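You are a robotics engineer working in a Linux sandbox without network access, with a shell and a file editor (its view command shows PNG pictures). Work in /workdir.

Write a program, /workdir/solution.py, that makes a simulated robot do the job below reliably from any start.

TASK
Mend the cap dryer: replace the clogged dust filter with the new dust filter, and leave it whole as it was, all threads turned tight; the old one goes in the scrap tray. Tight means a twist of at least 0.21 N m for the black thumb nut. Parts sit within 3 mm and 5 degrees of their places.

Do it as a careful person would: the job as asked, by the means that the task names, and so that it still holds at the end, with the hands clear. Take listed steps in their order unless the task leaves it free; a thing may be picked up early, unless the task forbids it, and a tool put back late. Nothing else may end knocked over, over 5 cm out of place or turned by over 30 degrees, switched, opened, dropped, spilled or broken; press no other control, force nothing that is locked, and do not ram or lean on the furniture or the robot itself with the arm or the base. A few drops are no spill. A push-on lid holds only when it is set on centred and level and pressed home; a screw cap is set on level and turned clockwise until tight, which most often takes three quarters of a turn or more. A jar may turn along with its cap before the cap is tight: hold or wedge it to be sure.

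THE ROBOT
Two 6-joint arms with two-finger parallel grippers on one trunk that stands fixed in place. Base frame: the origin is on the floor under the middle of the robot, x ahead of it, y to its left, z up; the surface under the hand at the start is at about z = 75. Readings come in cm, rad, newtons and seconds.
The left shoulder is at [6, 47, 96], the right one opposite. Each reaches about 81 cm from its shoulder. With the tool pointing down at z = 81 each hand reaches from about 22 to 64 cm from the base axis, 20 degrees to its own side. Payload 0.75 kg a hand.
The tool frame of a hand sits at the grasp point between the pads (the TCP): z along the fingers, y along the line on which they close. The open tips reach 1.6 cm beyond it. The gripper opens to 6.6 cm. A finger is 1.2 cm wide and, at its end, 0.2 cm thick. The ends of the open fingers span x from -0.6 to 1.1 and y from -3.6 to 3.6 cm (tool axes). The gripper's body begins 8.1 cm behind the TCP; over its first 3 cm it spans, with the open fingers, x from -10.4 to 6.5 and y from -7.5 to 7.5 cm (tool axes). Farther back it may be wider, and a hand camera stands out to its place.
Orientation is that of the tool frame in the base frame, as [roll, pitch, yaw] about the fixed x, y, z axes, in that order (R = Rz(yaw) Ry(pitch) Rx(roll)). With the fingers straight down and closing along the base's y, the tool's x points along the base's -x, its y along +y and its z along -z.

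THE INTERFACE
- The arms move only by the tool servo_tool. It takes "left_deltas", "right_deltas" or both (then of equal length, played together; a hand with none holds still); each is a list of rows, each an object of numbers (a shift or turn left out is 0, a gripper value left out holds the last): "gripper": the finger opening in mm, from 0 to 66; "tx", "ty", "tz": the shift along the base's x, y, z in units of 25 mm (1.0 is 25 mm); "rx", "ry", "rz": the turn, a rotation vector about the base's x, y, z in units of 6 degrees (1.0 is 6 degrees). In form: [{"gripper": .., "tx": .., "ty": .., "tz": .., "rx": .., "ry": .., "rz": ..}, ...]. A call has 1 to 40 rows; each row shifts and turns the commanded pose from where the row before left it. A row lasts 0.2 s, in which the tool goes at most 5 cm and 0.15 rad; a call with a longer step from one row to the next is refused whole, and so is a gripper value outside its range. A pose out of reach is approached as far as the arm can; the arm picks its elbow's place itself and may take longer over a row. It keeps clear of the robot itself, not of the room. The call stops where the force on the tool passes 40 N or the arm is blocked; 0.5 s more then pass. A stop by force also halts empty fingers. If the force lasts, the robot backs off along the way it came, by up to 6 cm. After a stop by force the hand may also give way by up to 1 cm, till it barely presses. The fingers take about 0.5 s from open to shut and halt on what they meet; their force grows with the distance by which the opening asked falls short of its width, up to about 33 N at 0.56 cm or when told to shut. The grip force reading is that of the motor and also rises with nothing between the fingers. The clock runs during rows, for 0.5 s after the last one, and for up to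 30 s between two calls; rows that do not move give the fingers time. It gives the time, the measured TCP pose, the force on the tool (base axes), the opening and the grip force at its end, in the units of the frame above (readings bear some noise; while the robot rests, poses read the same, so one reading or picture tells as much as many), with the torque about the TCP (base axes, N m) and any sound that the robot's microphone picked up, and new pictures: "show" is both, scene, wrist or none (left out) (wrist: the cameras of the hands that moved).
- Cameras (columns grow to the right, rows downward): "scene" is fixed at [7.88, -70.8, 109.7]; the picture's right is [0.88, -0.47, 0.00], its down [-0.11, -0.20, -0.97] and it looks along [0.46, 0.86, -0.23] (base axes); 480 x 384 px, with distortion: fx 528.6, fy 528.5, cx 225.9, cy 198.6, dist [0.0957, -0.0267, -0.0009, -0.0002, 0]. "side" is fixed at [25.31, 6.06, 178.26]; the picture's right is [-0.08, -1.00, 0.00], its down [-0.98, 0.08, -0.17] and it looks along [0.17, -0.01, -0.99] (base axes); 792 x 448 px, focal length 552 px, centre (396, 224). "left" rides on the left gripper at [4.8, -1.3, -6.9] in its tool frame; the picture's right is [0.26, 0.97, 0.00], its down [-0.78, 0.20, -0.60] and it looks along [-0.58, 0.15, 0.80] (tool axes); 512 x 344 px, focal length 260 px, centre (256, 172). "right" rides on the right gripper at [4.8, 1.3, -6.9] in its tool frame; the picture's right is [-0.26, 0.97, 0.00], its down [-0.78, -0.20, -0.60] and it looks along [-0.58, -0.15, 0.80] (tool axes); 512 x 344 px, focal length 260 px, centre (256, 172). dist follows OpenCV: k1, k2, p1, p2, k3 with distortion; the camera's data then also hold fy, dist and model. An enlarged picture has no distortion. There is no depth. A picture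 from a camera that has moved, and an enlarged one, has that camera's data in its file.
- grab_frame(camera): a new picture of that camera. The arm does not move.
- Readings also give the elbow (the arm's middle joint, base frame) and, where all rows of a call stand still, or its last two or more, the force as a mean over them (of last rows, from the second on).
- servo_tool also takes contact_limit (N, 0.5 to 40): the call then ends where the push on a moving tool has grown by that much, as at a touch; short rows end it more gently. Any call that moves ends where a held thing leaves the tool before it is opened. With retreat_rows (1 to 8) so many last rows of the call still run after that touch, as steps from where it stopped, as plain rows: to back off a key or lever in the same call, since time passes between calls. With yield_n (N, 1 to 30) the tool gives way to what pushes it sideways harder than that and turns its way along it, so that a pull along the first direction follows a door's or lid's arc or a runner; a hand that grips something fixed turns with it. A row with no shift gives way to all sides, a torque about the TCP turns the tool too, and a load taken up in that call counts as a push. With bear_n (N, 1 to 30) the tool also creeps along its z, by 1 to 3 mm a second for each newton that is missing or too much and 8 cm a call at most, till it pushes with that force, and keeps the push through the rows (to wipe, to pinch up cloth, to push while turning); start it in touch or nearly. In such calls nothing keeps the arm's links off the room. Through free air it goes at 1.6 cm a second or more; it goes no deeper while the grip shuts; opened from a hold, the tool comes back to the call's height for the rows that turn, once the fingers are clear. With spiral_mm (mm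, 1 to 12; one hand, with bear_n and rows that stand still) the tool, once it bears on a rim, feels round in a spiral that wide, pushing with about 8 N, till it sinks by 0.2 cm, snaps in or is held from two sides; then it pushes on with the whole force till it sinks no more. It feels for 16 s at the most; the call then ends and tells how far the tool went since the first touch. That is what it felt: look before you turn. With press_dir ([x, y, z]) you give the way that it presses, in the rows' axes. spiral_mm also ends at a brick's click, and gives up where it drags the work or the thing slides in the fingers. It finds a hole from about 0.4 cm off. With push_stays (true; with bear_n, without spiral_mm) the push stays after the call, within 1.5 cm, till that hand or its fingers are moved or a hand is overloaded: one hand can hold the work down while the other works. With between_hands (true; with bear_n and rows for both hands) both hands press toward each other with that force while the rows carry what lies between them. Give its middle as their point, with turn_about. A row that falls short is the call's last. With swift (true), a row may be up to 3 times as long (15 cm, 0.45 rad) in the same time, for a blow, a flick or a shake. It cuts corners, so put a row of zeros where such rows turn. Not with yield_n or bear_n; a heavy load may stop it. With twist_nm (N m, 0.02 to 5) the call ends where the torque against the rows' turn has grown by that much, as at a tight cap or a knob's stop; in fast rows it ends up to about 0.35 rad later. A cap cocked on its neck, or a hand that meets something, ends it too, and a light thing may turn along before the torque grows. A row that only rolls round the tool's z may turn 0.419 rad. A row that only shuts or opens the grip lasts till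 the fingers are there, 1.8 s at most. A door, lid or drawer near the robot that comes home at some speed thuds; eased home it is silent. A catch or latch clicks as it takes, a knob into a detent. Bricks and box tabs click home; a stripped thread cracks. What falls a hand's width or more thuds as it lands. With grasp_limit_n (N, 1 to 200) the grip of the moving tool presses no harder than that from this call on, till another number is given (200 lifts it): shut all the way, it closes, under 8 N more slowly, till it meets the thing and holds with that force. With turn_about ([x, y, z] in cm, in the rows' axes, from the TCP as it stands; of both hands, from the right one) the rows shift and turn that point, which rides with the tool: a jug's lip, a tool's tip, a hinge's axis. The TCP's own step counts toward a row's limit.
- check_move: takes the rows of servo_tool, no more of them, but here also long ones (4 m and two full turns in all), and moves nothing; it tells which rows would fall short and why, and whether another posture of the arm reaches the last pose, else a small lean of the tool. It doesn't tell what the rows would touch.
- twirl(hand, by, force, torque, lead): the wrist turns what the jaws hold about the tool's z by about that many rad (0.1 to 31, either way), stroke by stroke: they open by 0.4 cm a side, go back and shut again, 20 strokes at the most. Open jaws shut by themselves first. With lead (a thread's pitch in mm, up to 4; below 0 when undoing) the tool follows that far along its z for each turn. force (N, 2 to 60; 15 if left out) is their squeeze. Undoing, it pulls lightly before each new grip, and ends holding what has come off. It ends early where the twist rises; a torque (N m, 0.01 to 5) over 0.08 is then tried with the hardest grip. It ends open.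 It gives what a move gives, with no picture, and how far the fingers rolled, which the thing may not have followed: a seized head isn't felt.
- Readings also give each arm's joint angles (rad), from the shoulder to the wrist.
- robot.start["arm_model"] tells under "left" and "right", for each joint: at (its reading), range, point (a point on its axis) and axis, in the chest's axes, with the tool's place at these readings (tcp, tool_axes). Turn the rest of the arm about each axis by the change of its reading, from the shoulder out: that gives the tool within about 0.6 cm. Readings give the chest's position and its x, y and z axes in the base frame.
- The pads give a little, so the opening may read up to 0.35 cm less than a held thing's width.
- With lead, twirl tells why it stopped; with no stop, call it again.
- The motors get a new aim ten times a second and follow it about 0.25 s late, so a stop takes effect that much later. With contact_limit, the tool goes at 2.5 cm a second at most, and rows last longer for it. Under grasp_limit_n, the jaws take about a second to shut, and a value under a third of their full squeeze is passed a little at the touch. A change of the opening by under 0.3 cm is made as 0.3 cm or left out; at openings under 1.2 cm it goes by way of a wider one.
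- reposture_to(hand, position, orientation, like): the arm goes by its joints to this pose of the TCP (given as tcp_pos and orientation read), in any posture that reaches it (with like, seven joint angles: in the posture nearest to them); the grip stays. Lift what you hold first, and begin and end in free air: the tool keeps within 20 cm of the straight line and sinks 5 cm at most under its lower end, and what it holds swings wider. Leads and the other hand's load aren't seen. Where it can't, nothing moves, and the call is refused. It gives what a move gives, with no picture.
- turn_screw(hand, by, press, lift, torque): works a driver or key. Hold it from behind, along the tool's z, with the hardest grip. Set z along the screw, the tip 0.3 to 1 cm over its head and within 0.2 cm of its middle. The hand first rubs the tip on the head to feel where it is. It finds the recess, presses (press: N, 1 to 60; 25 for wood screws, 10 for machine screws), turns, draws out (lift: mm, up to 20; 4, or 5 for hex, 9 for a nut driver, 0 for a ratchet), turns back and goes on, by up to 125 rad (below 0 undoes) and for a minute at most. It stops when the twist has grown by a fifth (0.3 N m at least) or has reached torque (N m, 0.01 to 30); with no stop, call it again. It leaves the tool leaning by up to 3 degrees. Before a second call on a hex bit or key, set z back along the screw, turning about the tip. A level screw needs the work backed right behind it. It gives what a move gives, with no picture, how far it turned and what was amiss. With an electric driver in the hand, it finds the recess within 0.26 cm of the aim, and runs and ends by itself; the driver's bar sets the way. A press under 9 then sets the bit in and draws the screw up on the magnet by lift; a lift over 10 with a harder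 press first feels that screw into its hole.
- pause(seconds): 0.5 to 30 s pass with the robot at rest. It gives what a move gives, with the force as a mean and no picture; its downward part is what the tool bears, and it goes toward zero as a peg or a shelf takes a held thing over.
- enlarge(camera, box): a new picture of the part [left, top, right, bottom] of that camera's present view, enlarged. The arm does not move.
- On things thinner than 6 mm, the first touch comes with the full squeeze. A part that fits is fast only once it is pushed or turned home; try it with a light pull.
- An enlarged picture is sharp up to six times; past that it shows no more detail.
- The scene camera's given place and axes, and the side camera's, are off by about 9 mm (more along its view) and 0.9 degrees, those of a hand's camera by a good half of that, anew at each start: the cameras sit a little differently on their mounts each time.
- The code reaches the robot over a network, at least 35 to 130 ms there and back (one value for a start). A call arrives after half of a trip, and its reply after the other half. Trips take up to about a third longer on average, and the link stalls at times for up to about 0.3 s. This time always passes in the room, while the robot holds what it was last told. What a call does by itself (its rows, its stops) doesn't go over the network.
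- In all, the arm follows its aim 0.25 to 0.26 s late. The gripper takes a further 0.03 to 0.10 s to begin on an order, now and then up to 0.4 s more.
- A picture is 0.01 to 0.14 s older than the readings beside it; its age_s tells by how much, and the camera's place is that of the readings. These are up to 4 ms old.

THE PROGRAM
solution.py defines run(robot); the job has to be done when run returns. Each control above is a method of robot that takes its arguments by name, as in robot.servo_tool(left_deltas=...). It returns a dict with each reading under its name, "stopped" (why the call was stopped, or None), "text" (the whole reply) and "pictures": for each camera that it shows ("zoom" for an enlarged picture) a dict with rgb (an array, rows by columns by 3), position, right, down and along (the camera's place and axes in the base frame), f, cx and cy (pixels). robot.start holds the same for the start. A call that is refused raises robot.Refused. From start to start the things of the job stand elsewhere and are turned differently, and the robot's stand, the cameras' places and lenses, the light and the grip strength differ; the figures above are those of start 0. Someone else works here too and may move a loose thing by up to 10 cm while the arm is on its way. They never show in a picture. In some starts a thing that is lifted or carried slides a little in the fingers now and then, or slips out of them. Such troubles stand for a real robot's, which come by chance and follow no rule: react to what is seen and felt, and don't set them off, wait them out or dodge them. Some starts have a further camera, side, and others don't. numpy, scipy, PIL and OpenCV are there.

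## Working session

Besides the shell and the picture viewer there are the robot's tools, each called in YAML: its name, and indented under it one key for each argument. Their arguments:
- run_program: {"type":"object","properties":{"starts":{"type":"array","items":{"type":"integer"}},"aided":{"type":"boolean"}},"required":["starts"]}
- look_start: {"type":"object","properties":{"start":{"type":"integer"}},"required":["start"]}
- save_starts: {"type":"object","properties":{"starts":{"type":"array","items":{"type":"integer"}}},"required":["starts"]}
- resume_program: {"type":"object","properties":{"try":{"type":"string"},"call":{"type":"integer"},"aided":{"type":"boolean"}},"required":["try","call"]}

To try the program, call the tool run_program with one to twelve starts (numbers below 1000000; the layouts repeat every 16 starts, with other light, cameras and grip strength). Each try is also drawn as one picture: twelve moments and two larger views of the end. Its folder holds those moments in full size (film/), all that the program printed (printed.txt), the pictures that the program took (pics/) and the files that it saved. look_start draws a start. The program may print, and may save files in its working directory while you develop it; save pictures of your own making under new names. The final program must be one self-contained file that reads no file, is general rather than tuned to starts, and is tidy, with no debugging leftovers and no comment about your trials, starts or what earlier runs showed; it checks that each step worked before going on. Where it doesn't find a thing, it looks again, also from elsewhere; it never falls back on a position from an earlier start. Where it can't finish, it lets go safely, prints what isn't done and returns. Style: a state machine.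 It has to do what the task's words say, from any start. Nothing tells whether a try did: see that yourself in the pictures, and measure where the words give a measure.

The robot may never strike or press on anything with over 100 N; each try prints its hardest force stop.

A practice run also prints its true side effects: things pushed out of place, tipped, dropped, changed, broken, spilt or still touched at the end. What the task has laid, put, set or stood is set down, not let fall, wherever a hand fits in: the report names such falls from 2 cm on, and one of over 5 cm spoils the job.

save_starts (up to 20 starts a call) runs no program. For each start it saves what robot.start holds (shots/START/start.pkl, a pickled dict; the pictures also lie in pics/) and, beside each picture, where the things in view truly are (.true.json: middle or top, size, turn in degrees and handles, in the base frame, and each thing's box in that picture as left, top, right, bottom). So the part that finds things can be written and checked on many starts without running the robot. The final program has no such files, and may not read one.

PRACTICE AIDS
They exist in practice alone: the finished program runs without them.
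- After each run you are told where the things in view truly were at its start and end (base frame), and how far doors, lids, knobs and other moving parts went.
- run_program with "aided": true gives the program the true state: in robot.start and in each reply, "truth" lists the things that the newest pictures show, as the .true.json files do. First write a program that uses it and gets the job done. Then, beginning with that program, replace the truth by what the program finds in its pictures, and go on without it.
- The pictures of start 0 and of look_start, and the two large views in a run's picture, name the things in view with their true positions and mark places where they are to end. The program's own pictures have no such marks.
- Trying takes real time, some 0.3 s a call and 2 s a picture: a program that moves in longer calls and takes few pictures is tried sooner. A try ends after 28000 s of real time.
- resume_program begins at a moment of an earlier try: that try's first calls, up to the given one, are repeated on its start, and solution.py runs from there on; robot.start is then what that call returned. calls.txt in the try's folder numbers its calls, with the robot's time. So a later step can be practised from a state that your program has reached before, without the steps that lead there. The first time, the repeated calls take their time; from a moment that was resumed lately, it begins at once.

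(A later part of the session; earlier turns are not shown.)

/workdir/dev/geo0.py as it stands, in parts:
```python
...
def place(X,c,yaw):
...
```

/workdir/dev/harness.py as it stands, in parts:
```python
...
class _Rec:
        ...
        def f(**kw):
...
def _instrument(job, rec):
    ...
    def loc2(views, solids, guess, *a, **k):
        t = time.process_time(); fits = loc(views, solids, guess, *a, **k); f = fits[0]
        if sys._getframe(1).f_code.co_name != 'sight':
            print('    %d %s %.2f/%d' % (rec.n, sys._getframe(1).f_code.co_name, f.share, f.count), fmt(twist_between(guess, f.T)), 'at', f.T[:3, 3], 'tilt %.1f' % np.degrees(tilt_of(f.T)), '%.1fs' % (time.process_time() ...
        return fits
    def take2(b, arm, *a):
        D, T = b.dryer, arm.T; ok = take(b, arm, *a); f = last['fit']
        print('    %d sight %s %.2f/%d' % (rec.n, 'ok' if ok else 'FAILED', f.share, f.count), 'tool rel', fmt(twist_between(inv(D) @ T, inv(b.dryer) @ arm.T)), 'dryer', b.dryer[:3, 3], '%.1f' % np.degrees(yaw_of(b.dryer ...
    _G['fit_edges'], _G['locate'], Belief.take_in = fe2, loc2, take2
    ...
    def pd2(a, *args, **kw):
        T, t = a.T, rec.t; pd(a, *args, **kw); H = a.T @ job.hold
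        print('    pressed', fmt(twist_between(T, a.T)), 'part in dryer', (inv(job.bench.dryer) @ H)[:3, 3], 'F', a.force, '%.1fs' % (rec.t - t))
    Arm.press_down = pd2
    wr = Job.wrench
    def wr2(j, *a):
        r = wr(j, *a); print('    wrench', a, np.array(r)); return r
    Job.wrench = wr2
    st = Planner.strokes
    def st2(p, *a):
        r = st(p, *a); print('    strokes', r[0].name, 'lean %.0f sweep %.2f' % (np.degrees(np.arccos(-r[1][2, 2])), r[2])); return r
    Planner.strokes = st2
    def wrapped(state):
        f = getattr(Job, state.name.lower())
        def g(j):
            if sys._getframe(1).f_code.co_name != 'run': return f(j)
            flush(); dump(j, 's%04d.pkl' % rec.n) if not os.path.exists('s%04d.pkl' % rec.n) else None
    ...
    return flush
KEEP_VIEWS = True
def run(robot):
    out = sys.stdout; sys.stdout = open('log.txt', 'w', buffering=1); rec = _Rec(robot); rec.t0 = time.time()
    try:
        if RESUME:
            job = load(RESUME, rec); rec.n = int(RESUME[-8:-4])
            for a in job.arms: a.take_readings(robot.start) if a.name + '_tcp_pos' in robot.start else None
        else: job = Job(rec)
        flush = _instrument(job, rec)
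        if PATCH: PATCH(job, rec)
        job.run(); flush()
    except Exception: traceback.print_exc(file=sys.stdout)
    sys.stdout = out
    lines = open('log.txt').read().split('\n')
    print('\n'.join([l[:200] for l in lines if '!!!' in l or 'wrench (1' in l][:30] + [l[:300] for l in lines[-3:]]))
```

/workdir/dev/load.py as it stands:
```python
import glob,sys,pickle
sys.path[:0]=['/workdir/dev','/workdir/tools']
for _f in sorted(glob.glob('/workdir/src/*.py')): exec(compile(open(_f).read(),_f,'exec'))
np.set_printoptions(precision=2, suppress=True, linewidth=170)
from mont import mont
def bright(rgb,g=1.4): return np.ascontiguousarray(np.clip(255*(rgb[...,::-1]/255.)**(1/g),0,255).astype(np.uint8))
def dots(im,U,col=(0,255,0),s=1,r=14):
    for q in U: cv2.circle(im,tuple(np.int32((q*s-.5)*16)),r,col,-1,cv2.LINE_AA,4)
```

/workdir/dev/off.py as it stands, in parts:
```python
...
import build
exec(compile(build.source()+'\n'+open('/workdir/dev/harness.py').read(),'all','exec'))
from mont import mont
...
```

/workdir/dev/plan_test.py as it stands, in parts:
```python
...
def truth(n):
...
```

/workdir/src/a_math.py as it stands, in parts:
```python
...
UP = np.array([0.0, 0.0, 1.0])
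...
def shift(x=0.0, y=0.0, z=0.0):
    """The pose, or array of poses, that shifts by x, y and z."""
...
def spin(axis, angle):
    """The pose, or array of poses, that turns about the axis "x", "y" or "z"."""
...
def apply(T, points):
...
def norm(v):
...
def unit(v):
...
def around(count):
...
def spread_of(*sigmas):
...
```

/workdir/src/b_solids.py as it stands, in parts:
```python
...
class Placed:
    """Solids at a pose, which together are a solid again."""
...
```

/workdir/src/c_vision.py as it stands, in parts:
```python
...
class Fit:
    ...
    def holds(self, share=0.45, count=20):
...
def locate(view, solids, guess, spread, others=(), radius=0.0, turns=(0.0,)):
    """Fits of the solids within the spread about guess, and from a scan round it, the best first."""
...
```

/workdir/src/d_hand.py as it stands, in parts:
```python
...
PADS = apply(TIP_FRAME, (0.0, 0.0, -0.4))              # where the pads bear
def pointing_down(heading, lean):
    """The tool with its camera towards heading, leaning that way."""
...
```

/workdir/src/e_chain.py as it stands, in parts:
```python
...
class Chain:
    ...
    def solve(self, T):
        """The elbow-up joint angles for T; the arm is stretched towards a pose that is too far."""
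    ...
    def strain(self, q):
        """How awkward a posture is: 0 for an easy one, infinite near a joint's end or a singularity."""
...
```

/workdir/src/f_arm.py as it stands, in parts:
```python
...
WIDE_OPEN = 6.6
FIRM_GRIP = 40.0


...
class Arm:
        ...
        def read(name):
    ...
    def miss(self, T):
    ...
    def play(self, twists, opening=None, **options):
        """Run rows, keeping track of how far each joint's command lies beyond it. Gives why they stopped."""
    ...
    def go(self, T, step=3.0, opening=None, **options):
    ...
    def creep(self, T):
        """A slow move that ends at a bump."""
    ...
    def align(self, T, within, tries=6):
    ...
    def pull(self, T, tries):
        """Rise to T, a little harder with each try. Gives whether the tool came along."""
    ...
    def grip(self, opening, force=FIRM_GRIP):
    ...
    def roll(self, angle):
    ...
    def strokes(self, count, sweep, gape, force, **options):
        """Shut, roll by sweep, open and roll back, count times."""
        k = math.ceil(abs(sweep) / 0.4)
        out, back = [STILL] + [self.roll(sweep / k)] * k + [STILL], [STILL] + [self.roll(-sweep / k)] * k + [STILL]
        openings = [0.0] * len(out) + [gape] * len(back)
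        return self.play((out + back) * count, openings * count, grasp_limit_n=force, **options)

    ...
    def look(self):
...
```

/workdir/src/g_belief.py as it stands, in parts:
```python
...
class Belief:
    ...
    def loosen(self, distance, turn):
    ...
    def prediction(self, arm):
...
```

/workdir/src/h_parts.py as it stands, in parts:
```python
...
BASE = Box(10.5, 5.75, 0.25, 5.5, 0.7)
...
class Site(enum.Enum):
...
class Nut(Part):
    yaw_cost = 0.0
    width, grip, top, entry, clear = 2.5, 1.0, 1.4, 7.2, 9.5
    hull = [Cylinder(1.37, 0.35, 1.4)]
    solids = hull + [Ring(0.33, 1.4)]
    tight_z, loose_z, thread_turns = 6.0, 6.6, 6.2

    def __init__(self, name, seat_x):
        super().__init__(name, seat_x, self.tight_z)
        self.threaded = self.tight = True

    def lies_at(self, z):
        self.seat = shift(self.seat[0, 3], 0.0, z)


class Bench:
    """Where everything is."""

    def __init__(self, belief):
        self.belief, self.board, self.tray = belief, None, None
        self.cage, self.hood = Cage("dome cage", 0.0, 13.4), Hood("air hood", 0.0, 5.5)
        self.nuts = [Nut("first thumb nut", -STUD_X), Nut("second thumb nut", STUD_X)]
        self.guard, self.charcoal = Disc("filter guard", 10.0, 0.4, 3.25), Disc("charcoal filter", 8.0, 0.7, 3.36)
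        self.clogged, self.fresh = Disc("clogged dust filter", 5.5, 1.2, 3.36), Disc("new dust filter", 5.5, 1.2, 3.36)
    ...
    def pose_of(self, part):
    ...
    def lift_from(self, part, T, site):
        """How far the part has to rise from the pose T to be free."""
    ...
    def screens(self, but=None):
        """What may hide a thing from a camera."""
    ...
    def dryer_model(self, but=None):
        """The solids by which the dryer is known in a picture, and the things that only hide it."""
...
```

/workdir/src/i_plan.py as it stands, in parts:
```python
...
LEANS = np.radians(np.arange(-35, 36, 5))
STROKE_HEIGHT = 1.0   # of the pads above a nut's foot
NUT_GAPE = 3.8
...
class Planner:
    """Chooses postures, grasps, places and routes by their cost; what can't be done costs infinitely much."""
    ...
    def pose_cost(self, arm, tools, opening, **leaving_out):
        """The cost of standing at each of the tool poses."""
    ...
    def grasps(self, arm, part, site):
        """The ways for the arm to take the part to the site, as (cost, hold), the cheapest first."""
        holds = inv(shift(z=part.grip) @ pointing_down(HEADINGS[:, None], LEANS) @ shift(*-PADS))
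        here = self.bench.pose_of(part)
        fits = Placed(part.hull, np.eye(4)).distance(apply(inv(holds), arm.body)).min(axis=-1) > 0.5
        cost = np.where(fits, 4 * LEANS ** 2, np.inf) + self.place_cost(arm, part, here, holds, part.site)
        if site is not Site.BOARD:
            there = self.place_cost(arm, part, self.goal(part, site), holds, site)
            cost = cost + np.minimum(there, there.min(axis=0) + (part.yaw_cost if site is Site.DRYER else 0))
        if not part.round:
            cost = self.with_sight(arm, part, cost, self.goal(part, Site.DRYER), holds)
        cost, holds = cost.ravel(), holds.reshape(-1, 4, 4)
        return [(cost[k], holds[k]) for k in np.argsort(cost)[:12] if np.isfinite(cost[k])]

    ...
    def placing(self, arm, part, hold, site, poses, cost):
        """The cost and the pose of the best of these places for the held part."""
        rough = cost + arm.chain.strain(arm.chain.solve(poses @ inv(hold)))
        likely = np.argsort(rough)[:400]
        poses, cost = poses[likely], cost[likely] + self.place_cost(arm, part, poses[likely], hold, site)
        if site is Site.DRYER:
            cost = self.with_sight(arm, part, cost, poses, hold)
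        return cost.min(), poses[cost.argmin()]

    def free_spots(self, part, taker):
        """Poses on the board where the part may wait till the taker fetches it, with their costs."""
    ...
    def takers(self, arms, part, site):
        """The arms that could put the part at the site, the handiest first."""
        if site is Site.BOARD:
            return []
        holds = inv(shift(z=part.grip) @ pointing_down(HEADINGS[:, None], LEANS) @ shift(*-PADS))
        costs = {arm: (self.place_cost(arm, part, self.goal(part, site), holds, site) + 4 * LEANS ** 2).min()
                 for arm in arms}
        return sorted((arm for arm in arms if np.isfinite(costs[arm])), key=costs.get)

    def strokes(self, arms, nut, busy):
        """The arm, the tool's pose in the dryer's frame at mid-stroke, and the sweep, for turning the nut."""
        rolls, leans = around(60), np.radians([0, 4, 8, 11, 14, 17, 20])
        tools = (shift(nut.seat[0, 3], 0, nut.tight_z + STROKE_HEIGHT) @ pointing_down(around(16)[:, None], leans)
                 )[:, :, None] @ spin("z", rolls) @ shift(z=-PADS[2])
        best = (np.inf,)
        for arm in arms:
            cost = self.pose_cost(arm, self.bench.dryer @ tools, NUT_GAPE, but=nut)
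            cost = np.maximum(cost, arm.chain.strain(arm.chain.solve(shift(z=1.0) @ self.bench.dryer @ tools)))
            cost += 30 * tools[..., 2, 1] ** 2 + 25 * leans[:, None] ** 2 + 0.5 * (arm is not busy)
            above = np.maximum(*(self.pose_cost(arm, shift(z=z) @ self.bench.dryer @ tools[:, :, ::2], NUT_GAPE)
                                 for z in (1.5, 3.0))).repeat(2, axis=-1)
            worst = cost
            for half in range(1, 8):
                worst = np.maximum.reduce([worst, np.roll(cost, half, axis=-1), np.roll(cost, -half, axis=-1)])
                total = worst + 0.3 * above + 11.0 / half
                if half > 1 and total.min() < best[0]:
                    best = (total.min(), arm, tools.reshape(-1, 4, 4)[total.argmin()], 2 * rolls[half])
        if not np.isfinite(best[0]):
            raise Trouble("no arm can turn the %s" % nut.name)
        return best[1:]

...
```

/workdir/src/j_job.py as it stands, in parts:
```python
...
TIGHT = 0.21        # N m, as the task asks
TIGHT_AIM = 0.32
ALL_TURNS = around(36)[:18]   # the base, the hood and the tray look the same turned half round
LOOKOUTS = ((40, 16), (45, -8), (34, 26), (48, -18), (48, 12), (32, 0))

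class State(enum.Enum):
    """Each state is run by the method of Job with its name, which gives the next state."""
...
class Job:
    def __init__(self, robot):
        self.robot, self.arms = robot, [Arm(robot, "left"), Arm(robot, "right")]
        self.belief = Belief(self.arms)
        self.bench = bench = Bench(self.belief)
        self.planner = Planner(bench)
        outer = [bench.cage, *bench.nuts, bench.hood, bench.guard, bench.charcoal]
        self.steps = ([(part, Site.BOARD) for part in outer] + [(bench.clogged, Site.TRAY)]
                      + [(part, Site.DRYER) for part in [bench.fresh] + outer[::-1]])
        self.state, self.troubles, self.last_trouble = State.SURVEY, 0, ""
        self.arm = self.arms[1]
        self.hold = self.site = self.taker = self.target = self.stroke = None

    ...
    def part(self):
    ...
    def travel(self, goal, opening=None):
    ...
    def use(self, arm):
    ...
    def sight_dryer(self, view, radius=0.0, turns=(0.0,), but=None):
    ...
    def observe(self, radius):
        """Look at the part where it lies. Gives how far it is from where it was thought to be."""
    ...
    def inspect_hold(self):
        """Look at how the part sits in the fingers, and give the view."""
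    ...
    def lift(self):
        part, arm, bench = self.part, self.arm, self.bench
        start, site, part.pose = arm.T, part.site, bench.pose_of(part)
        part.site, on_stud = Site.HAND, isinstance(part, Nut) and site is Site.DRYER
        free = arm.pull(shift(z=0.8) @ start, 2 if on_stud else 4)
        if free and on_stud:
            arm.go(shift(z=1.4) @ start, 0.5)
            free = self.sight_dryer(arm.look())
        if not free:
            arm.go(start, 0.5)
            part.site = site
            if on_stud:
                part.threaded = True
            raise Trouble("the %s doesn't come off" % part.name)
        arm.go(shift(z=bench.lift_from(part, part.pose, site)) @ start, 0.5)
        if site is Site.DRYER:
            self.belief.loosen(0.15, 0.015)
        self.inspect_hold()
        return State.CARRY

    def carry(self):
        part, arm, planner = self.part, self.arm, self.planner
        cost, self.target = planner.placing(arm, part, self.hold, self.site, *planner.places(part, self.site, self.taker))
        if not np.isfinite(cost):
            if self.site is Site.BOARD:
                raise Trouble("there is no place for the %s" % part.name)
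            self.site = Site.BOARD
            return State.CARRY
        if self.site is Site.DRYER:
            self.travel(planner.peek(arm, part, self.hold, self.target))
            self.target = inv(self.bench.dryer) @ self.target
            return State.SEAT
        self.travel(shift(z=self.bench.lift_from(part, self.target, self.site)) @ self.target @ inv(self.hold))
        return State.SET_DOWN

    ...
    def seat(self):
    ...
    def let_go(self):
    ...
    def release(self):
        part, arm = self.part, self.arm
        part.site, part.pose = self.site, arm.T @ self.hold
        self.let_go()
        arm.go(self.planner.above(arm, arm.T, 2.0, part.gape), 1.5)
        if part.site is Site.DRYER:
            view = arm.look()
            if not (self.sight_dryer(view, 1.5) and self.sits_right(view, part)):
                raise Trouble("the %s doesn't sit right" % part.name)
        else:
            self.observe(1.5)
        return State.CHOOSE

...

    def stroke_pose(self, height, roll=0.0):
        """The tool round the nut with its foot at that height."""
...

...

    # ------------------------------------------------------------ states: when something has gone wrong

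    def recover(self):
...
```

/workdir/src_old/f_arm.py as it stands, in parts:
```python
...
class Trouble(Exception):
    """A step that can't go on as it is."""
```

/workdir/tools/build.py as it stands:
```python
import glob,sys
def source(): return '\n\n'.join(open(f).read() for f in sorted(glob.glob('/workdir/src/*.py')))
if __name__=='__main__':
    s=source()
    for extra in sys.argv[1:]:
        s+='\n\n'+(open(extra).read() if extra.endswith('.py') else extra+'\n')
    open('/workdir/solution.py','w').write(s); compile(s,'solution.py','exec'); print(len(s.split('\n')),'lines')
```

View /workdir/v/m.png

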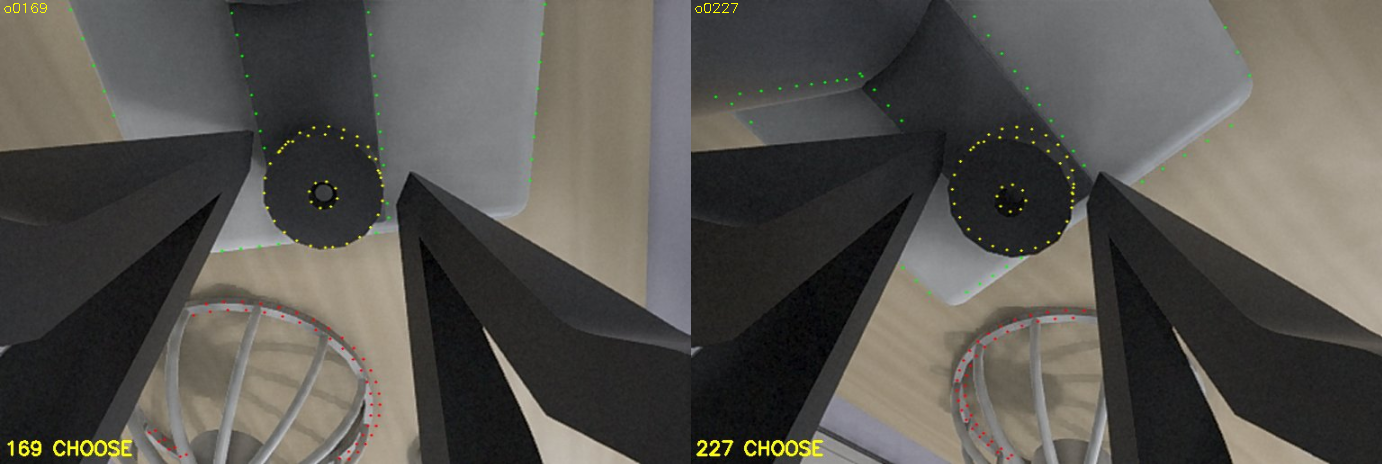

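```bash
cd /workdir; python3 - <<'EOF'
import re
p='src/j_job.py'; s=open(p).read()
a=s.index('    def stroke_pose(self'); b=s.index('    # ------------------------------------------------------------ states: when something')
new='''    def stroke_pose(self, roll=0.0, rise=0.0):
        """The tool round the nut, rolled from mid-stroke and raised by so much."""
        return shift(z=rise) @ self.bench.pose_of(self.part) @ self.stroke @ spin("z", roll)

    def straddle(self):
        """Bring the open fingers round the nut. Gives the widest sweep of a stroke."""
        arm, self.stroke, sweep = self.planner.strokes(self.arms, self.part, self.arm)
        self.use(arm)
        self.travel(self.planner.above(arm, self.stroke_pose(), 4.0, NUT_GAPE), NUT_GAPE)
        self.observe(3.0)
        arm.go(self.planner.above(arm, self.stroke_pose(), 1.8, NUT_GAPE), 1.0)
        self.observe(1.0)
        arm.align(self.stroke_pose(rise=1.3), 0.2, 2)
        arm.creep(self.stroke_pose(rise=0.2))
        return sweep

    def see_nut(self):
        """Look where the strokes have left the dryer, and how high the nut stands on its stud."""
        nut, bench, view = self.part, self.bench, self.arm.look()
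        self.belief.loosen(0.2, 0.02)
        seen = self.sight_dryer(view, 1.2, but=nut)
        spread = spread_of(0.12, 0.12, 0.15, 0.01, 0.01, 0.01)
        fit = locate(view, nut.solids, bench.pose_of(nut), spread, bench.screens(nut))[0]
        if not (seen and fit.holds(0.4, 15)):
            raise Trouble("the %s doesn't show on its stud" % nut.name)
        nut.seen_at((inv(bench.dryer) @ fit.T)[2, 3])

    def centre_on_nut(self, roll):
        for _ in range(2):
            self.see_nut()
            rolled = norm(self.arm.miss(self.stroke_pose(roll))[3:]) > 0.2
            self.arm.align(self.stroke_pose(roll), 0.1, 3)
            if not rolled:
                break

    def wind(self, sweep, force=LIGHT_GRIP, count=2, **options):
        """Give the nut some strokes, clockwise if sweep is positive. Gives why they stopped."""
        self.centre_on_nut(-sweep / 2)
        stopped = self.arm.strokes(count, sweep, NUT_GAPE, force, **options)
        if stopped:
            self.arm.grip(NUT_GAPE)
        else:
            self.part.turns_out -= count * (sweep - math.copysign(STROKE_LOSS, sweep)) / (2 * math.pi)
        return stopped

    def leave_nut(self):
        self.see_nut()
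        self.arm.align(self.stroke_pose(), 0.2, 1)
        self.arm.creep(self.stroke_pose(rise=1.5))

    def unscrew(self):
        nut, sweep = self.part, self.straddle()
        if nut.rise < 0.1:
            self.wind(-0.4, FIRM_GRIP, 3)
        nut.tight, self.stops = False, 0
        while nut.turns_out < Nut.thread_turns + (0.5 if nut.rise > 0.45 else 4.0):
            if nut.turns_out > 3 and nut.rise < 0.1:
                nut.turns_out = 0.0
                raise Trouble("the %s doesn't turn" % nut.name)
            self.put_up_with(self.wind(-sweep if nut.turns_out < Nut.thread_turns - 0.5 else -min(sweep, 0.85)))
        nut.threaded = False
        self.leave_nut()
        return State.CHOOSE

    def put_up_with(self, stopped):
        self.stops = self.stops + 1 if stopped else 0
        if self.stops > 2:
            raise Trouble(stopped)

    def screw(self):
        nut, sweep = self.part, self.straddle()
        nut.threaded, self.stops = True, 0
        while nut.turns_out > (0.8 if nut.rise < 0.2 else -4.0):
            self.put_up_with(self.wind(sweep if nut.rise < 0.5 else min(sweep, 0.85)))
        if nut.rise > 0.3:
            nut.turns_out = nut.rise / Nut.pitch
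            raise Trouble("the %s doesn't run down its stud" % nut.name)
        for _ in range(int(12 / sweep)):
            if self.wind(sweep, 2 * LIGHT_GRIP, twist_nm=0.1):
                break
        return State.TIGHTEN

    def wrench(self):
        """Grip the nut hard and turn it in small steps till it is tight. Gives the highest twist."""
        arm = self.arm
        self.centre_on_nut(-0.35)
        arm.align(self.stroke_pose(-0.35) @ shift(x=-PADS[0]), 0.1, 2)
        arm.play([arm.roll(0.06)] * 2)
        friction, twists = max(arm.twist, 0.03), [0.0]
        arm.grip(0.0)
        width = arm.opening
        while len(twists) < 10 and twists[-1] < TIGHT_AIM and arm.opening > width - 0.15:
            if arm.play([arm.roll(0.05)]):
                break
            twists.append(arm.twist - friction)
        arm.grip(NUT_GAPE)
        return max(twists)

    def tighten(self):
        nut, best = self.part, 0.0
        for _ in range(5):
            twist = self.wrench()
            best = max(best, twist)
            if twist >= TIGHT_AIM - 0.03 or twist < 0.1:
                break
        self.leave_nut()
        if best < TIGHT + 0.03:
            raise Trouble("the %s isn't tight yet" % nut.name)
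        if nut.rise > 0.2:
            raise Trouble("the %s binds before it is down" % nut.name)
        nut.tight = True
        return State.CHOOSE

'''
s=s[:a]+new+s[b:]
s=s.replace('''TIGHT_AIM = 0.32
''','''TIGHT_AIM = 0.32
STROKE_LOSS = 0.12   # how much less the nut turns than the fingers, in each stroke
''')
s=s.replace('''self.state, self.troubles, self.last_trouble = State.SURVEY, 0, ""''','''self.state, self.troubles, self.last_trouble, self.stops = State.SURVEY, 0, "", 0''')
old=s[s.index('        free = arm.pull('):s.index('        arm.go(shift(z=bench.lift_from(part, part.pose, site)) @ start, 0.5)')]
s=s.replace(old,'''        free = arm.pull(shift(z=0.8) @ start, 2 if on_stud else 4)
        if free and on_stud:
            arm.go(shift(z=1.4) @ start, 0.5)
            free = not self.dryer_hangs()
        if not free:
            arm.go(start, 0.5)
            part.site = site
            if on_stud:
                part.threaded, part.turns_out = True, Nut.thread_turns - 0.5
            raise Trouble("the %s doesn't come off" % part.name)
''')
s=s.replace('''    def carry(self):''','''    def dryer_hangs(self):
        """Whether the lifted nut has taken its end of the dryer along."""
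        nut, dryer, view = self.part, self.bench.dryer, self.arm.look()
        solids, others = self.bench.dryer_model()
        others.append(Placed(nut.solids, self.arm.T @ self.hold))
        far = -math.copysign(BASE.half[0], nut.seat[0, 3])
        tilt = (others[-1].T - dryer @ nut.seat)[2, 3] / (far - nut.seat[0, 3])
        spread = self.belief.prediction(self.arm)[1] + spread_of(0.4, 0.4, 0.03, 0.003, 0.003, 0.03)
        level, hanging = (locate(view, solids, T, spread, others)[0]
                          for T in (dryer, dryer @ shift(far) @ spin("y", tilt) @ shift(-far)))
        return hanging.holds(0.45) and hanging.merit > 1.2 * level.merit

    def carry(self):''')
s=s.replace('''        part.site, part.pose = self.site, arm.T @ self.hold
        self.let_go()''','''        part.site, part.pose = self.site, arm.T @ self.hold
        self.let_go()''')
s=s.replace('''        if site is Site.DRYER:
            self.belief.loosen(0.15, 0.015)
        self.inspect_hold()''','''        if site is Site.DRYER:
            self.belief.loosen(0.3 if on_stud else 0.15, 0.02)
        if on_stud:
            part.comes_off()
        self.inspect_hold()''')
open(p,'w').write(s)

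p='src/h_parts.py'; s=open(p).read()
a=s.index('    tight_z, loose_z, thread_turns'); b=s.index('class Bench')
s=s[:a]+'''    tight_z, pitch, thread_turns = 6.0, 0.1, 6.2

    def __init__(self, name, seat_x):
        super().__init__(name, seat_x, self.tight_z)
        self.threaded = self.tight = True
        self.turns_out, self.height_error = 0.0, 0.0

    @property
    def rise(self):
        """How far it stands above its tight place."""
        return self.seat[2, 3] - self.tight_z

    def seen_at(self, z):
        if self.tight:
            self.height_error = z - self.tight_z
        self.seat = shift(self.seat[0, 3], 0.0, self.tight_z + np.clip(z - self.height_error - self.tight_z, 0.0, 0.7))

    def comes_off(self):
        self.turns_out = self.thread_turns
        self.seat = shift(self.seat[0, 3], 0.0, self.tight_z + self.pitch * self.thread_turns)


'''+s[b:]
open(p,'w').write(s)

p='src/i_plan.py'; s=open(p).read()
s=s.replace('''"""The arm, the tool's pose in the dryer's frame at mid-stroke, and the sweep, for turning the nut."""''','''"""The arm, the tool's pose in the nut's frame at mid-stroke, and the sweep, for turning the nut."""''')
s=s.replace('''        tools = (shift(nut.seat[0, 3], 0, nut.tight_z + STROKE_HEIGHT) @ pointing_down(around(16)[:, None], leans)
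                 )[:, :, None] @ spin("z", rolls) @ shift(z=-PADS[2])
        best = (np.inf,)
        for arm in arms:
            cost = self.pose_cost(arm, self.bench.dryer @ tools, NUT_GAPE, but=nut)
            cost = np.maximum(cost, arm.chain.strain(arm.chain.solve(shift(z=1.0) @ self.bench.dryer @ tools)))
            cost += 30 * tools[..., 2, 1] ** 2 + 25 * leans[:, None] ** 2 + 0.5 * (arm is not busy)
            above = np.maximum(*(self.pose_cost(arm, shift(z=z) @ self.bench.dryer @ tools[:, :, ::2], NUT_GAPE)
                                 for z in (1.5, 3.0))).repeat(2, axis=-1)''','''        axes = shift(z=STROKE_HEIGHT) @ pointing_down(around(16)[:, None], leans)
        tools = axes[:, :, None] @ spin("z", rolls) @ shift(z=-PADS[2])
        down, best = shift(z=-nut.rise) @ self.bench.pose_of(nut) @ tools, (np.inf,)
        for arm in arms:
            cost = self.pose_cost(arm, down, NUT_GAPE, but=nut)
            cost = np.maximum(cost, arm.chain.strain(arm.chain.solve(shift(z=1.0) @ down)))
            cost += 30 * tools[..., 2, 1] ** 2 + 25 * leans[:, None] ** 2 + 0.5 * (arm is not busy)
            above = np.maximum(*(self.pose_cost(arm, shift(z=z) @ down[:, :, ::2], NUT_GAPE, but=nut)
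                                 for z in (1.5, 3.0))).repeat(2, axis=-1)''')
open(p,'w').write(s)

p='src/f_arm.py'; s=open(p).read()
s=s.replace('''FIRM_GRIP = 40.0
''','''LIGHT_GRIP, FIRM_GRIP = 8.0, 40.0
''')
s=s.replace('''        openings = [0.0] * len(out) + [gape] * len(back)
        return self.play((out + back) * count, openings * count, grasp_limit_n=force, **options)''','''        openings, ease = [0.0] * len(out) + [gape] * len(back), -self.jacobian @ self.slack
        return self.play([ease] + (out + back) * count, [gape] + openings * count, grasp_limit_n=force, **options)''')
s=s.replace('''"""Shut, roll by sweep, open and roll back, count times."""''','''"""Take the strain off the joints; then shut, roll by sweep, open and roll back, count times."""''')
open(p,'w').write(s)

p='dev/harness.py'; s=open(p).read()
s=s.replace('''    st = Planner.strokes''','''    wi = Job.wind
    def wi2(j, *a, **k):
        r = wi(j, *a, **k); nut = j.part; mid = j.stroke_pose(); ax = np.array([unit(mid[:3, 0] * (1, 1, 0)), unit(mid[:3, 1] * (1, 1, 0)), UP])
        tr = min(rec.truth.get('black thumb nut', [dict(centre=[0, 0, 0], yaw=0)]), key=lambda x: norm(np.array(x['centre']) - j.bench.pose_of(nut)[:3, 3]))
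        print('    wind', np.array(a), 'out %.2f rise %.2f' % (nut.turns_out, nut.rise), 'nut-axis', last.get('found'), last.get('set'), 'true', tr['centre'], tr['yaw'], r or ''); return r
    Job.wind = wi2
    def rel(j):
        mid = j.stroke_pose(); ax = np.array([unit(mid[:3, 0] * (1, 1, 0)), unit(mid[:3, 1] * (1, 1, 0)), UP])
        return ax @ (j.bench.pose_of(j.part)[:3, 3] + STROKE_HEIGHT * UP - apply(j.arm.T, (0, 0, PADS[2])))
    sn, cn = Job.see_nut, Job.centre_on_nut
    def sn2(j):
        QUIET.append(1)
        try: sn(j)
        except Trouble: print('    see_nut failed', last['fit'].share); raise
        finally: QUIET.pop()
        last['found'] = rel(j)
    def cn2(j, *a): cn(j, *a); last['set'] = rel(j)
    Job.see_nut, Job.centre_on_nut = sn2, cn2
    st = Planner.strokes''')
s=s.replace("KEEP_VIEWS = True","KEEP_VIEWS = True; QUIET = []")
s=s.replace("        if sys._getframe(1).f_code.co_name != 'sight':","        if sys._getframe(1).f_code.co_name != 'sight' and not (QUIET and f.share > 0.6):")
s=s.replace("        print('    %d sight %s","        if not (QUIET and f.share > 0.6): print('    %d sight %s")
s=s.replace("'wrench (1' in l","'wrench' in l")
open(p,'w').write(s)
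EOF
grep -n "loose_z\|lies_at" src/*.py dev/plan_test.py; cat dev/plan_test.py | head -60; grep -n "APPROACH dome" -A22 runs/030_start3/log.txt | cut -c1-170 | head -40
```

```text
dev/plan_test.py:32:        if isinstance(part,Nut) and site is Site.BOARD: busy=strokes(part); part.lies_at(6.6)
dev/plan_test.py:48:        if isinstance(part,Nut) and site is Site.DRYER: busy=strokes(part); part.lies_at(6.0)
exec(open('/workdir/dev/load.py').read())
import json,time,types
def truth(n):
    seen={}
    for f in glob.glob(f'/workdir/shots/{n}/pics/*.true.json'):
        for t in json.load(open(f))['things']: seen[t['name']]=t
    return seen
def setup(n):
    start=pickle.load(open(f'/workdir/shots/{n}/start.pkl','rb')); robot=types.SimpleNamespace(start=start)
    arms=[Arm(robot,'left'),Arm(robot,'right')]; B=Belief(arms); bench=Bench(B); t=truth(n)
    def P(name,dy=0): return upright(*t[name]['centre'][:2],BOARD_TOP,np.radians(t[name]['yaw']+dy))
    B.dryer=P('dryer base'); bench.board=P('cap dryer board',90); bench.tray=P('scrap tray'); bench.fresh.pose=P('dust filter'); bench.fresh.site=Site.BOARD
    return arms,bench,Planner(bench)
def lean(T): return np.degrees(np.arccos(-T[2,2]))
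def jump(arm,T): arm.q=arm.chain.solve(T)
def draw(bench,name):
    im=np.full((500,800,3),255,np.uint8)
    def px(p): return np.int32(np.c_[400-8*p[:,1],650-8*p[:,0]])
    for sol,T in [([Box(*BOARD_HALF,-.8,0)],bench.board),(TRAY,bench.tray),([BASE],bench.dryer)]+[(p.hull,bench.pose_of(p)) for p in bench.standing()]:
        for s in sol:
            for u in px(apply(T,s.skin())): cv2.circle(im,tuple(map(int,u)),1,(0,0,0),-1)
    cv2.putText(im,name,(10,30),0,1,(0,0,255),2); cv2.imwrite(f'/workdir/v/plan_{name}.png',im)
def test(n,verbose=True):
    arms,b,pl=setup(n); busy=None; out=[]
    for a in arms: jump(a,shift(28,42*a.side,110)@pointing_down(np.pi,0))
    steps=[(b.cage,Site.BOARD),(b.nuts[0],Site.BOARD),(b.nuts[1],Site.BOARD),(b.hood,Site.BOARD),(b.guard,Site.BOARD),(b.charcoal,Site.BOARD),(b.clogged,Site.TRAY)]+[(p,Site.DRYER) for p in (b.fresh,b.charcoal,b.guard,b.hood,*b.nuts,b.cage)]
    def strokes(part):
        arm,T,sweep=pl.strokes(arms,part,busy); T=b.dryer@T; q=arm.chain.solve(T)
        w=pl.route(arm,pl.above(arm,T,3,3.8),3.8); jump(arm,pl.above(arm,T,3,3.8))
        print('   strokes',arm.name,'lean %.0f side %.0f sweep %.2f strain %.2f room %.2f way %d'%(lean(T),np.degrees(np.arcsin(T[2,1])),sweep,arm.chain.strain(q),pl.arm_room(arm,q),len(w)),q); return arm
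    for part,site in steps:
        if isinstance(part,Nut) and site is Site.BOARD: busy=strokes(part); part.lies_at(6.6)
        while True:
            t0=time.time()
            arm,hold,target,taker=pl.transfer(arms,part,site,busy); busy=arm
            T=b.pose_of(part)@inv(hold); rise=part.clear-part.seat[2,3] if part.site is Site.DRYER else 2.5
            w0=pl.route(arm,pl.above(arm,T,part.top-part.grip+4.5,part.gape),part.gape); jump(arm,shift(z=rise)@T); s0=arm.chain.strain(arm.q); r0=pl.arm_room(arm,arm.chain.solve(T),but=part)
            part.site=Site.HAND
            c,P=pl.placing(arm,part,hold,target,*pl.places(part,target,taker)); G=P@inv(hold); extra=''
            if target is Site.DRYER:
                pk=pl.peek(arm,part,hold,P); over=shift(z=part.clear-part.seat[2,3])@G
                extra='peek %s blur %s over %s'%((pk-over)[:3,3],np.array(pl.blur(arm,part,pk,hold)),np.array(pl.blur(arm,part,over,hold)))
            else: pk=over=shift(z=4 if target is Site.TRAY else 2.5)@G
            w1=pl.route(arm,pk,part.width,part,hold); jump(arm,over)
            print(' %-19s %-5s -> %-5s lean %2.0f strain %.1f %.1f room %.1f %.1f cost %.1f at %s ways %d %d top %.0f %.1fs %s'%(part.name,arm.name,target.name,lean(T),s0,arm.chain.strain(arm.q),r0,pl.arm_room(arm,arm.chain.solve(G)),c,P[:2,3].round(0),len(w0),len(w1),max((W@hold)[2,3] for W in w1)-BOARD_TOP,time.time()-t0,extra))
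            part.site=target; part.pose=P
            if target is site: break
        if isinstance(part,Nut) and site is Site.DRYER: busy=strokes(part); part.lies_at(6.0)
        if part is b.clogged: draw(b,str(n))
if __name__=='__main__':
    for n in map(int,sys.argv[1:]):
        print('LAYOUT',n)
        try: test(n)
        except Trouble as e: print('  !!!!',e)
21:36 t=76 real=52 APPROACH dome cage left -> BOARD lean 35
22-    39 sight ok 0.49/47 tool rel [ 0.14 -0.01 -0.17] [ 0.5 -0.2  0.3] dryer [36.61 -9.15 75.79] 81.3 off [-0.5 -0.7  1.3  3.3 -2.2 -1.6]
23-    42 sight ok 0.46/39 tool rel [0.03 0.02 0.03] [-0.1  0.1  0.1] dryer [36.64 -9.18 75.79] 81.3 off [-0.5 -0.8  1.4  3.3 -2.3 -1.6]
24-42 t=92 real=63 GRASP dome cage 
25-    46 sight ok 0.50/69 tool rel [-0.02  0.    0.03] [ 0.  -0.  -0.1] dryer [36.63 -9.19 75.8 ] 81.3 off [-0.5 -0.8  1.2  3.3 -2.2 -1.6]
26-49 t=102 real=69 LIFT dome cage 
27-    53 inspect_hold 0.51/91 [ 0.18 -0.6  -0.17] [-0.2 -0.  -0. ] at [36.95 -9.87 96.2 ] tilt 0.5 0.7s
28-    53 inspect_hold 0.47/87 [ 0.04 -0.46 -0.07] [-2.  -0.3  0.4] at [36.44 -8.78 96.38] tilt 6.3 0.7s
29-    53 inspect_hold 0.46/83 [-0.65  0.97 -0.18] [11.8  6.   0.7] at [36.48 -9.25 96.26] tilt 4.5 0.7s
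30-    53 inspect_hold 0.40/76 [ 0.42 -1.07 -0.3 ] [-7.4 -3.3 -0.5] at [36.46 -8.47 96.38] tilt 8.9 0.9s
31-    53 inspect_hold 0.38/72 [-0.04  0.76  0.4 ] [6.3 0.4 3.4] at [ 37.45 -10.39  97.07] tilt 11.7 0.7s
32-    53 inspect_hold 0.29/76 [ 0.38 -1.51  0.22] [-13.1  -5.    0.2] at [35.98 -7.75 97.43] tilt 14.3 1.0s
33-    53 inspect_hold 0.37/65 [-0.37  1.49  0.11] [12.4  3.4  3.3] at [ 37.57 -10.82  97.31] tilt 16.3 0.5s
34-53 t=108 real=78 CARRY dome cage 
35-56 t=121 real=85 SET_DOWN dome cage 
36-    58 inspect_hold 0.51/91 [-0.18  0.61 -0.05] [4.6 1.1 0.8] at [48.23 11.93 77.43] tilt 4.9 0.6s
37-    58 inspect_hold 0.48/87 [-0.23 -0.32  0.12] [-4.6  2.   1.5] at [48.18 12.06 77.59] tilt 4.8 0.6s
38-    58 inspect_hold 0.54/97 [-0.08  1.46 -0.38] [13.4  0.9  0.4] at [48.32 11.75 77.26] tilt 5.1 0.5s
39-    58 inspect_hold 0.50/92 [ 0.27 -2.04 -0.37] [-15.3  -1.7  -0.4] at [48.7  11.36 77.25] tilt 2.3 0.7s
40-    58 inspect_hold 0.43/75 [-0.07  1.86 -0.49] [15.8  0.7 -0.4] at [48.33 11.14 77.46] tilt 2.0 0.5s
41-    58 inspect_hold 0.50/92 [-0.35 -2.57 -0.39] [-24.3   1.5   1.6] at [48.1  12.16 77.67] tilt 4.8 0.8s
42-    58 inspect_hold 0.32/55 [ 0.3   1.9  -0.01] [11.5 -1.6  3.7] at [48.7   9.95 78.59] tilt 17.2 0.4s
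43-    bear 3.0 None t: 128.7
```

```bash
cd /workdir; rm -f v/m.png; python3 tools/mont.py v/m.png 2 1.0 1.0 runs/030_start3/o0046.jpg runs/030_start3/o0053.jpg runs/029_start4/o0041.jpg runs/029_start4/o0054.jpg
```

```text
(no output)
```

View /workdir/v/m.png

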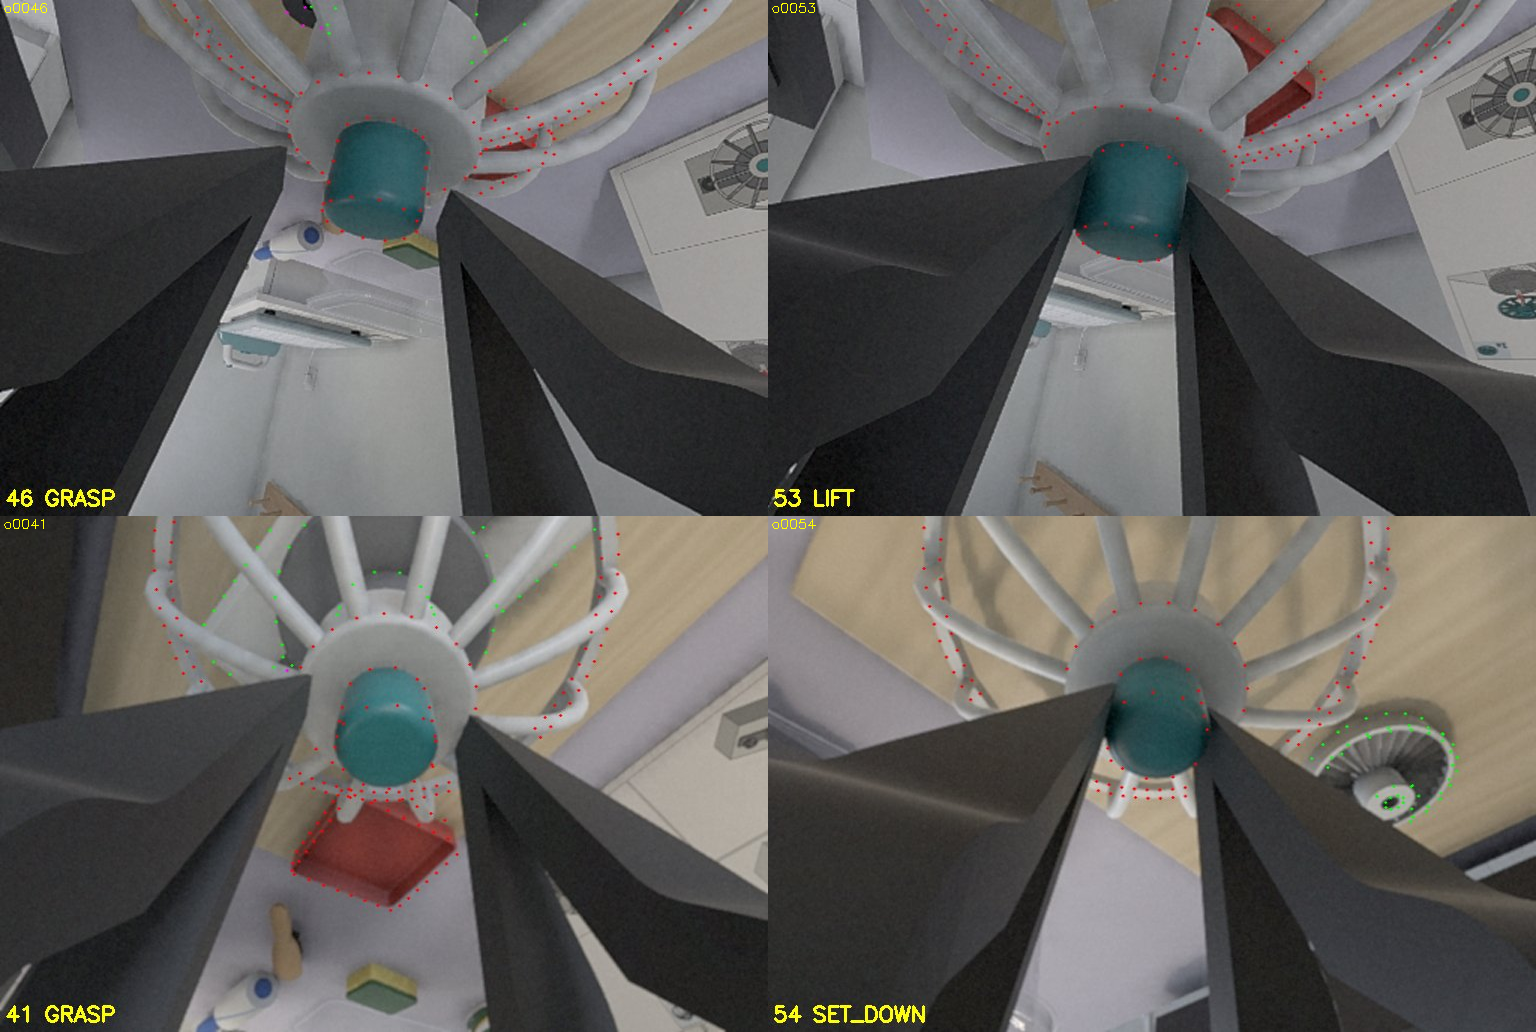

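```bash
cd /workdir; python3 - <<'EOF'
p='src/i_plan.py'; s=open(p).read()
s=s.replace('''STROKE_HEIGHT =''','''LEAN_COSTS = 4 * LEANS ** 2 + 15 * np.maximum(LEANS - 0.15, 0) ** 2   # the camera sees badly from low down
STROKE_HEIGHT =''')
s=s.replace("cost = np.where(fits, 4 * LEANS ** 2, np.inf)","cost = np.where(fits, LEAN_COSTS, np.inf)")
s=s.replace("holds, site) + 4 * LEANS ** 2).min()","holds, site) + LEAN_COSTS).min()")
open(p,'w').write(s)
p='dev/plan_test.py'; s=open(p).read()
s=s.replace("part.lies_at(6.6)","part.comes_off()").replace("part.lies_at(6.0)","part.seen_at(6.0)").replace("T=b.dryer@T; q","T=b.pose_of(part)@T; q")
open(p,'w').write(s)
EOF
(python3 dev/plan_test.py 3 > v/p3.txt &  python3 dev/plan_test.py 4 > v/p4.txt; wait); cut -c1-200 v/p3.txt v/p4.txt
```

```text
LAYOUT 3
 dome cage           left  -> BOARD lean 35 strain 0.1 0.0 room 8.6 2.3 cost 0.4 at [49. 13.] ways 1 2 top 20 2.7s 
   strokes left lean 11 side -2 sweep 1.47 strain 0.15 room 1.08 way 2 [0.93 0.81 1.06 0.15 1.14 2.1 ]
 first thumb nut     left  -> BOARD lean 10 strain 0.0 0.0 room 1.6 3.9 cost 0.3 at [36.  8.] ways 3 2 top 10 3.4s 
   strokes right lean 11 side 2 sweep 1.47 strain 0.00 room 1.08 way 1 [0.73 0.34 1.91 0.18 0.75 2.11]
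 second thumb nut    right -> BOARD lean  5 strain 0.0 0.0 room 1.7 3.0 cost 0.3 at [ 32. -25.] ways 3 2 top 10 4.5s 
 air hood            right -> BOARD lean 10 strain 0.0 0.3 room 12.7 6.9 cost 1.3 at [50. -8.] ways 2 3 top 15 13.7s 
 filter guard        right -> BOARD lean  0 strain 0.0 0.0 room 7.4 2.2 cost 0.4 at [ 39. -29.] ways 2 3 top 15 3.6s 
 charcoal filter     left  -> BOARD lean 25 strain 0.2 0.0 room 5.8 4.9 cost 1.3 at [31. 14.] ways 2 3 top 15 8.1s 
 clogged dust filter right -> TRAY  lean  5 strain 0.0 0.0 room 2.7 2.0 cost 0.0 at [ 54. -27.] ways 3 3 top 15 3.8s 
 new dust filter     left  -> DRYER lean 30 strain 0.0 0.1 room 2.9 3.8 cost 0.7 at [37. -9.] ways 1 3 top 17 5.4s peek [0. 0. 0.] blur [0.09 0.02] over [0.09 0.02]
 charcoal filter     left  -> DRYER lean 25 strain 0.0 0.2 room 4.9 5.8 cost 0.7 at [37. -9.] ways 1 2 top 14 4.9s peek [-2.47  2.47  1.  ] blur [0.07 0.02] over [0.07 0.02]
 filter guard        right -> DRYER lean  5 strain 0.0 0.0 room 1.7 7.4 cost 0.6 at [37. -9.] ways 1 2 top 14 7.7s peek [ 0.  -3.5  1. ] blur [0.08 0.02] over [0.1  0.02]
 air hood            right -> DRYER lean 10 strain 0.3 0.0 room 6.9 12.7 cost 1.0 at [37. -9.] ways 1 3 top 15 4.3s peek [0. 0. 0.] blur [0.12 0.05] over [0.12 0.05]
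 first thumb nut     left  -> DRYER lean 10 strain 0.0 0.0 room 3.9 1.6 cost 1.1 at [38. -1.] ways 3 2 top 10 5.3s peek [0. 0. 0.] blur [0.07 0.07] over [0.07 0.07]
   strokes left lean 11 side -2 sweep 1.47 strain 0.14 room 1.08 way 3 [0.93 0.8  1.06 0.15 1.15 2.1 ]
 second thumb nut    right -> DRYER lean  5 strain 0.0 0.0 room 3.0 1.7 cost 0.9 at [ 36. -17.] ways 2 2 top 10 3.5s peek [0. 0. 0.] blur [0.06 0.06] over [0.06 0.06]
   strokes right lean 11 side 2 sweep 1.47 strain 0.00 room 1.08 way 3 [0.73 0.33 1.9  0.18 0.77 2.11]
 dome cage           left  -> DRYER lean 35 strain 0.0 0.1 room 2.3 8.6 cost 1.3 at [37. -9.] ways 1 3 top 23 2.5s peek [-11.   0.   1.] blur [0.3  0.02] over [0.65 0.02]
LAYOUT 4
 dome cage           left  -> BOARD lean  0 strain 0.0 0.0 room 8.6 7.0 cost 0.6 at [44. 31.] ways 1 3 top 22 2.9s 
   strokes left lean 11 side 1 sweep 1.47 strain 0.00 room 1.42 way 2 [0.68 0.35 1.89 0.23 0.83 1.97]
 first thumb nut     left  -> BOARD lean  5 strain 0.0 0.0 room 1.7 2.3 cost 0.2 at [24. 16.] ways 3 3 top 14 3.9s 
   strokes left lean 8 side 3 sweep 1.05 strain 0.10 room 2.56 way 3 [ 1.08  0.78  1.1  -0.09  1.36 -0.28]
 second thumb nut    left  -> BOARD lean  0 strain 0.0 0.0 room 2.5 2.2 cost 0.3 at [47. 16.] ways 1 3 top 22 3.9s 
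 air hood            left  -> BOARD lean 10 strain 0.0 0.1 room 12.7 11.8 cost 1.9 at [25. -6.] ways 2 3 top 15 16.7s 
 filter guard        left  -> BOARD lean  0 strain 0.0 0.1 room 7.4 2.6 cost 1.1 at [25. 24.] ways 2 3 top 15 7.1s 
 charcoal filter     left  -> BOARD lean  0 strain 0.0 0.6 room 5.8 1.9 cost 1.3 at [47.  7.] ways 2 3 top 15 9.9s 
 clogged dust filter right -> TRAY  lean 25 strain 0.2 0.0 room 3.8 2.8 cost 0.0 at [ 46. -12.] ways 1 3 top 15 2.7s 
 new dust filter     left  -> DRYER lean 10 strain 0.0 0.0 room 4.0 3.8 cost 0.6 at [34. 10.] ways 3 3 top 15 8.2s peek [0. 0. 0.] blur [0.1  0.02] over [0.1  0.02]
 charcoal filter     left  -> DRYER lean 10 strain 0.2 0.0 room 2.2 5.9 cost 0.5 at [34. 10.] ways 1 3 top 15 5.3s peek [0. 0. 0.] blur [0.08 0.02] over [0.08 0.02]
 filter guard        left  -> DRYER lean  5 strain 0.0 0.0 room 1.5 7.4 cost 0.4 at [34. 10.] ways 2 3 top 15 3.5s peek [0. 0. 0.] blur [0.07 0.02] over [0.07 0.02]
 air hood            left  -> DRYER lean 10 strain 0.1 0.0 room 11.8 12.7 cost 1.0 at [34. 10.] ways 1 3 top 15 5.2s peek [0. 0. 0.] blur [0.12 0.05] over [0.12 0.05]
 first thumb nut     left  -> DRYER lean  5 strain 0.0 0.0 room 2.3 1.7 cost 0.9 at [36. 18.] ways 2 3 top 14 4.3s peek [0. 0. 0.] blur [0.06 0.06] over [0.06 0.06]
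   strokes left lean 11 side 1 sweep 1.47 strain 0.00 room 1.42 way 3 [0.68 0.34 1.88 0.23 0.85 1.98]
 second thumb nut    left  -> DRYER lean  5 strain 0.0 0.0 room 2.2 1.7 cost 0.9 at [32.  2.] ways 3 3 top 22 4.7s peek [0. 0. 0.] blur [0.06 0.06] over [0.06 0.06]
   strokes left lean 8 side 3 sweep 1.05 strain 0.09 room 2.56 way 3 [ 1.08  0.78  1.1  -0.09  1.37 -0.28]
 dome cage           left  -> DRYER lean  0 strain 0.0 0.0 room 6.9 8.6 cost 1.3 at [34. 10.] ways 3 1 top 21 3.4s peek [7.78 7.78 1.  ] blur [0.32 0.03] over [0.65 0.03]
```

```bash
cd /workdir; python3 tools/build.py dev/harness.py "STOP=lambda j: j.troubles>3"
```

```text
1965 lines
```

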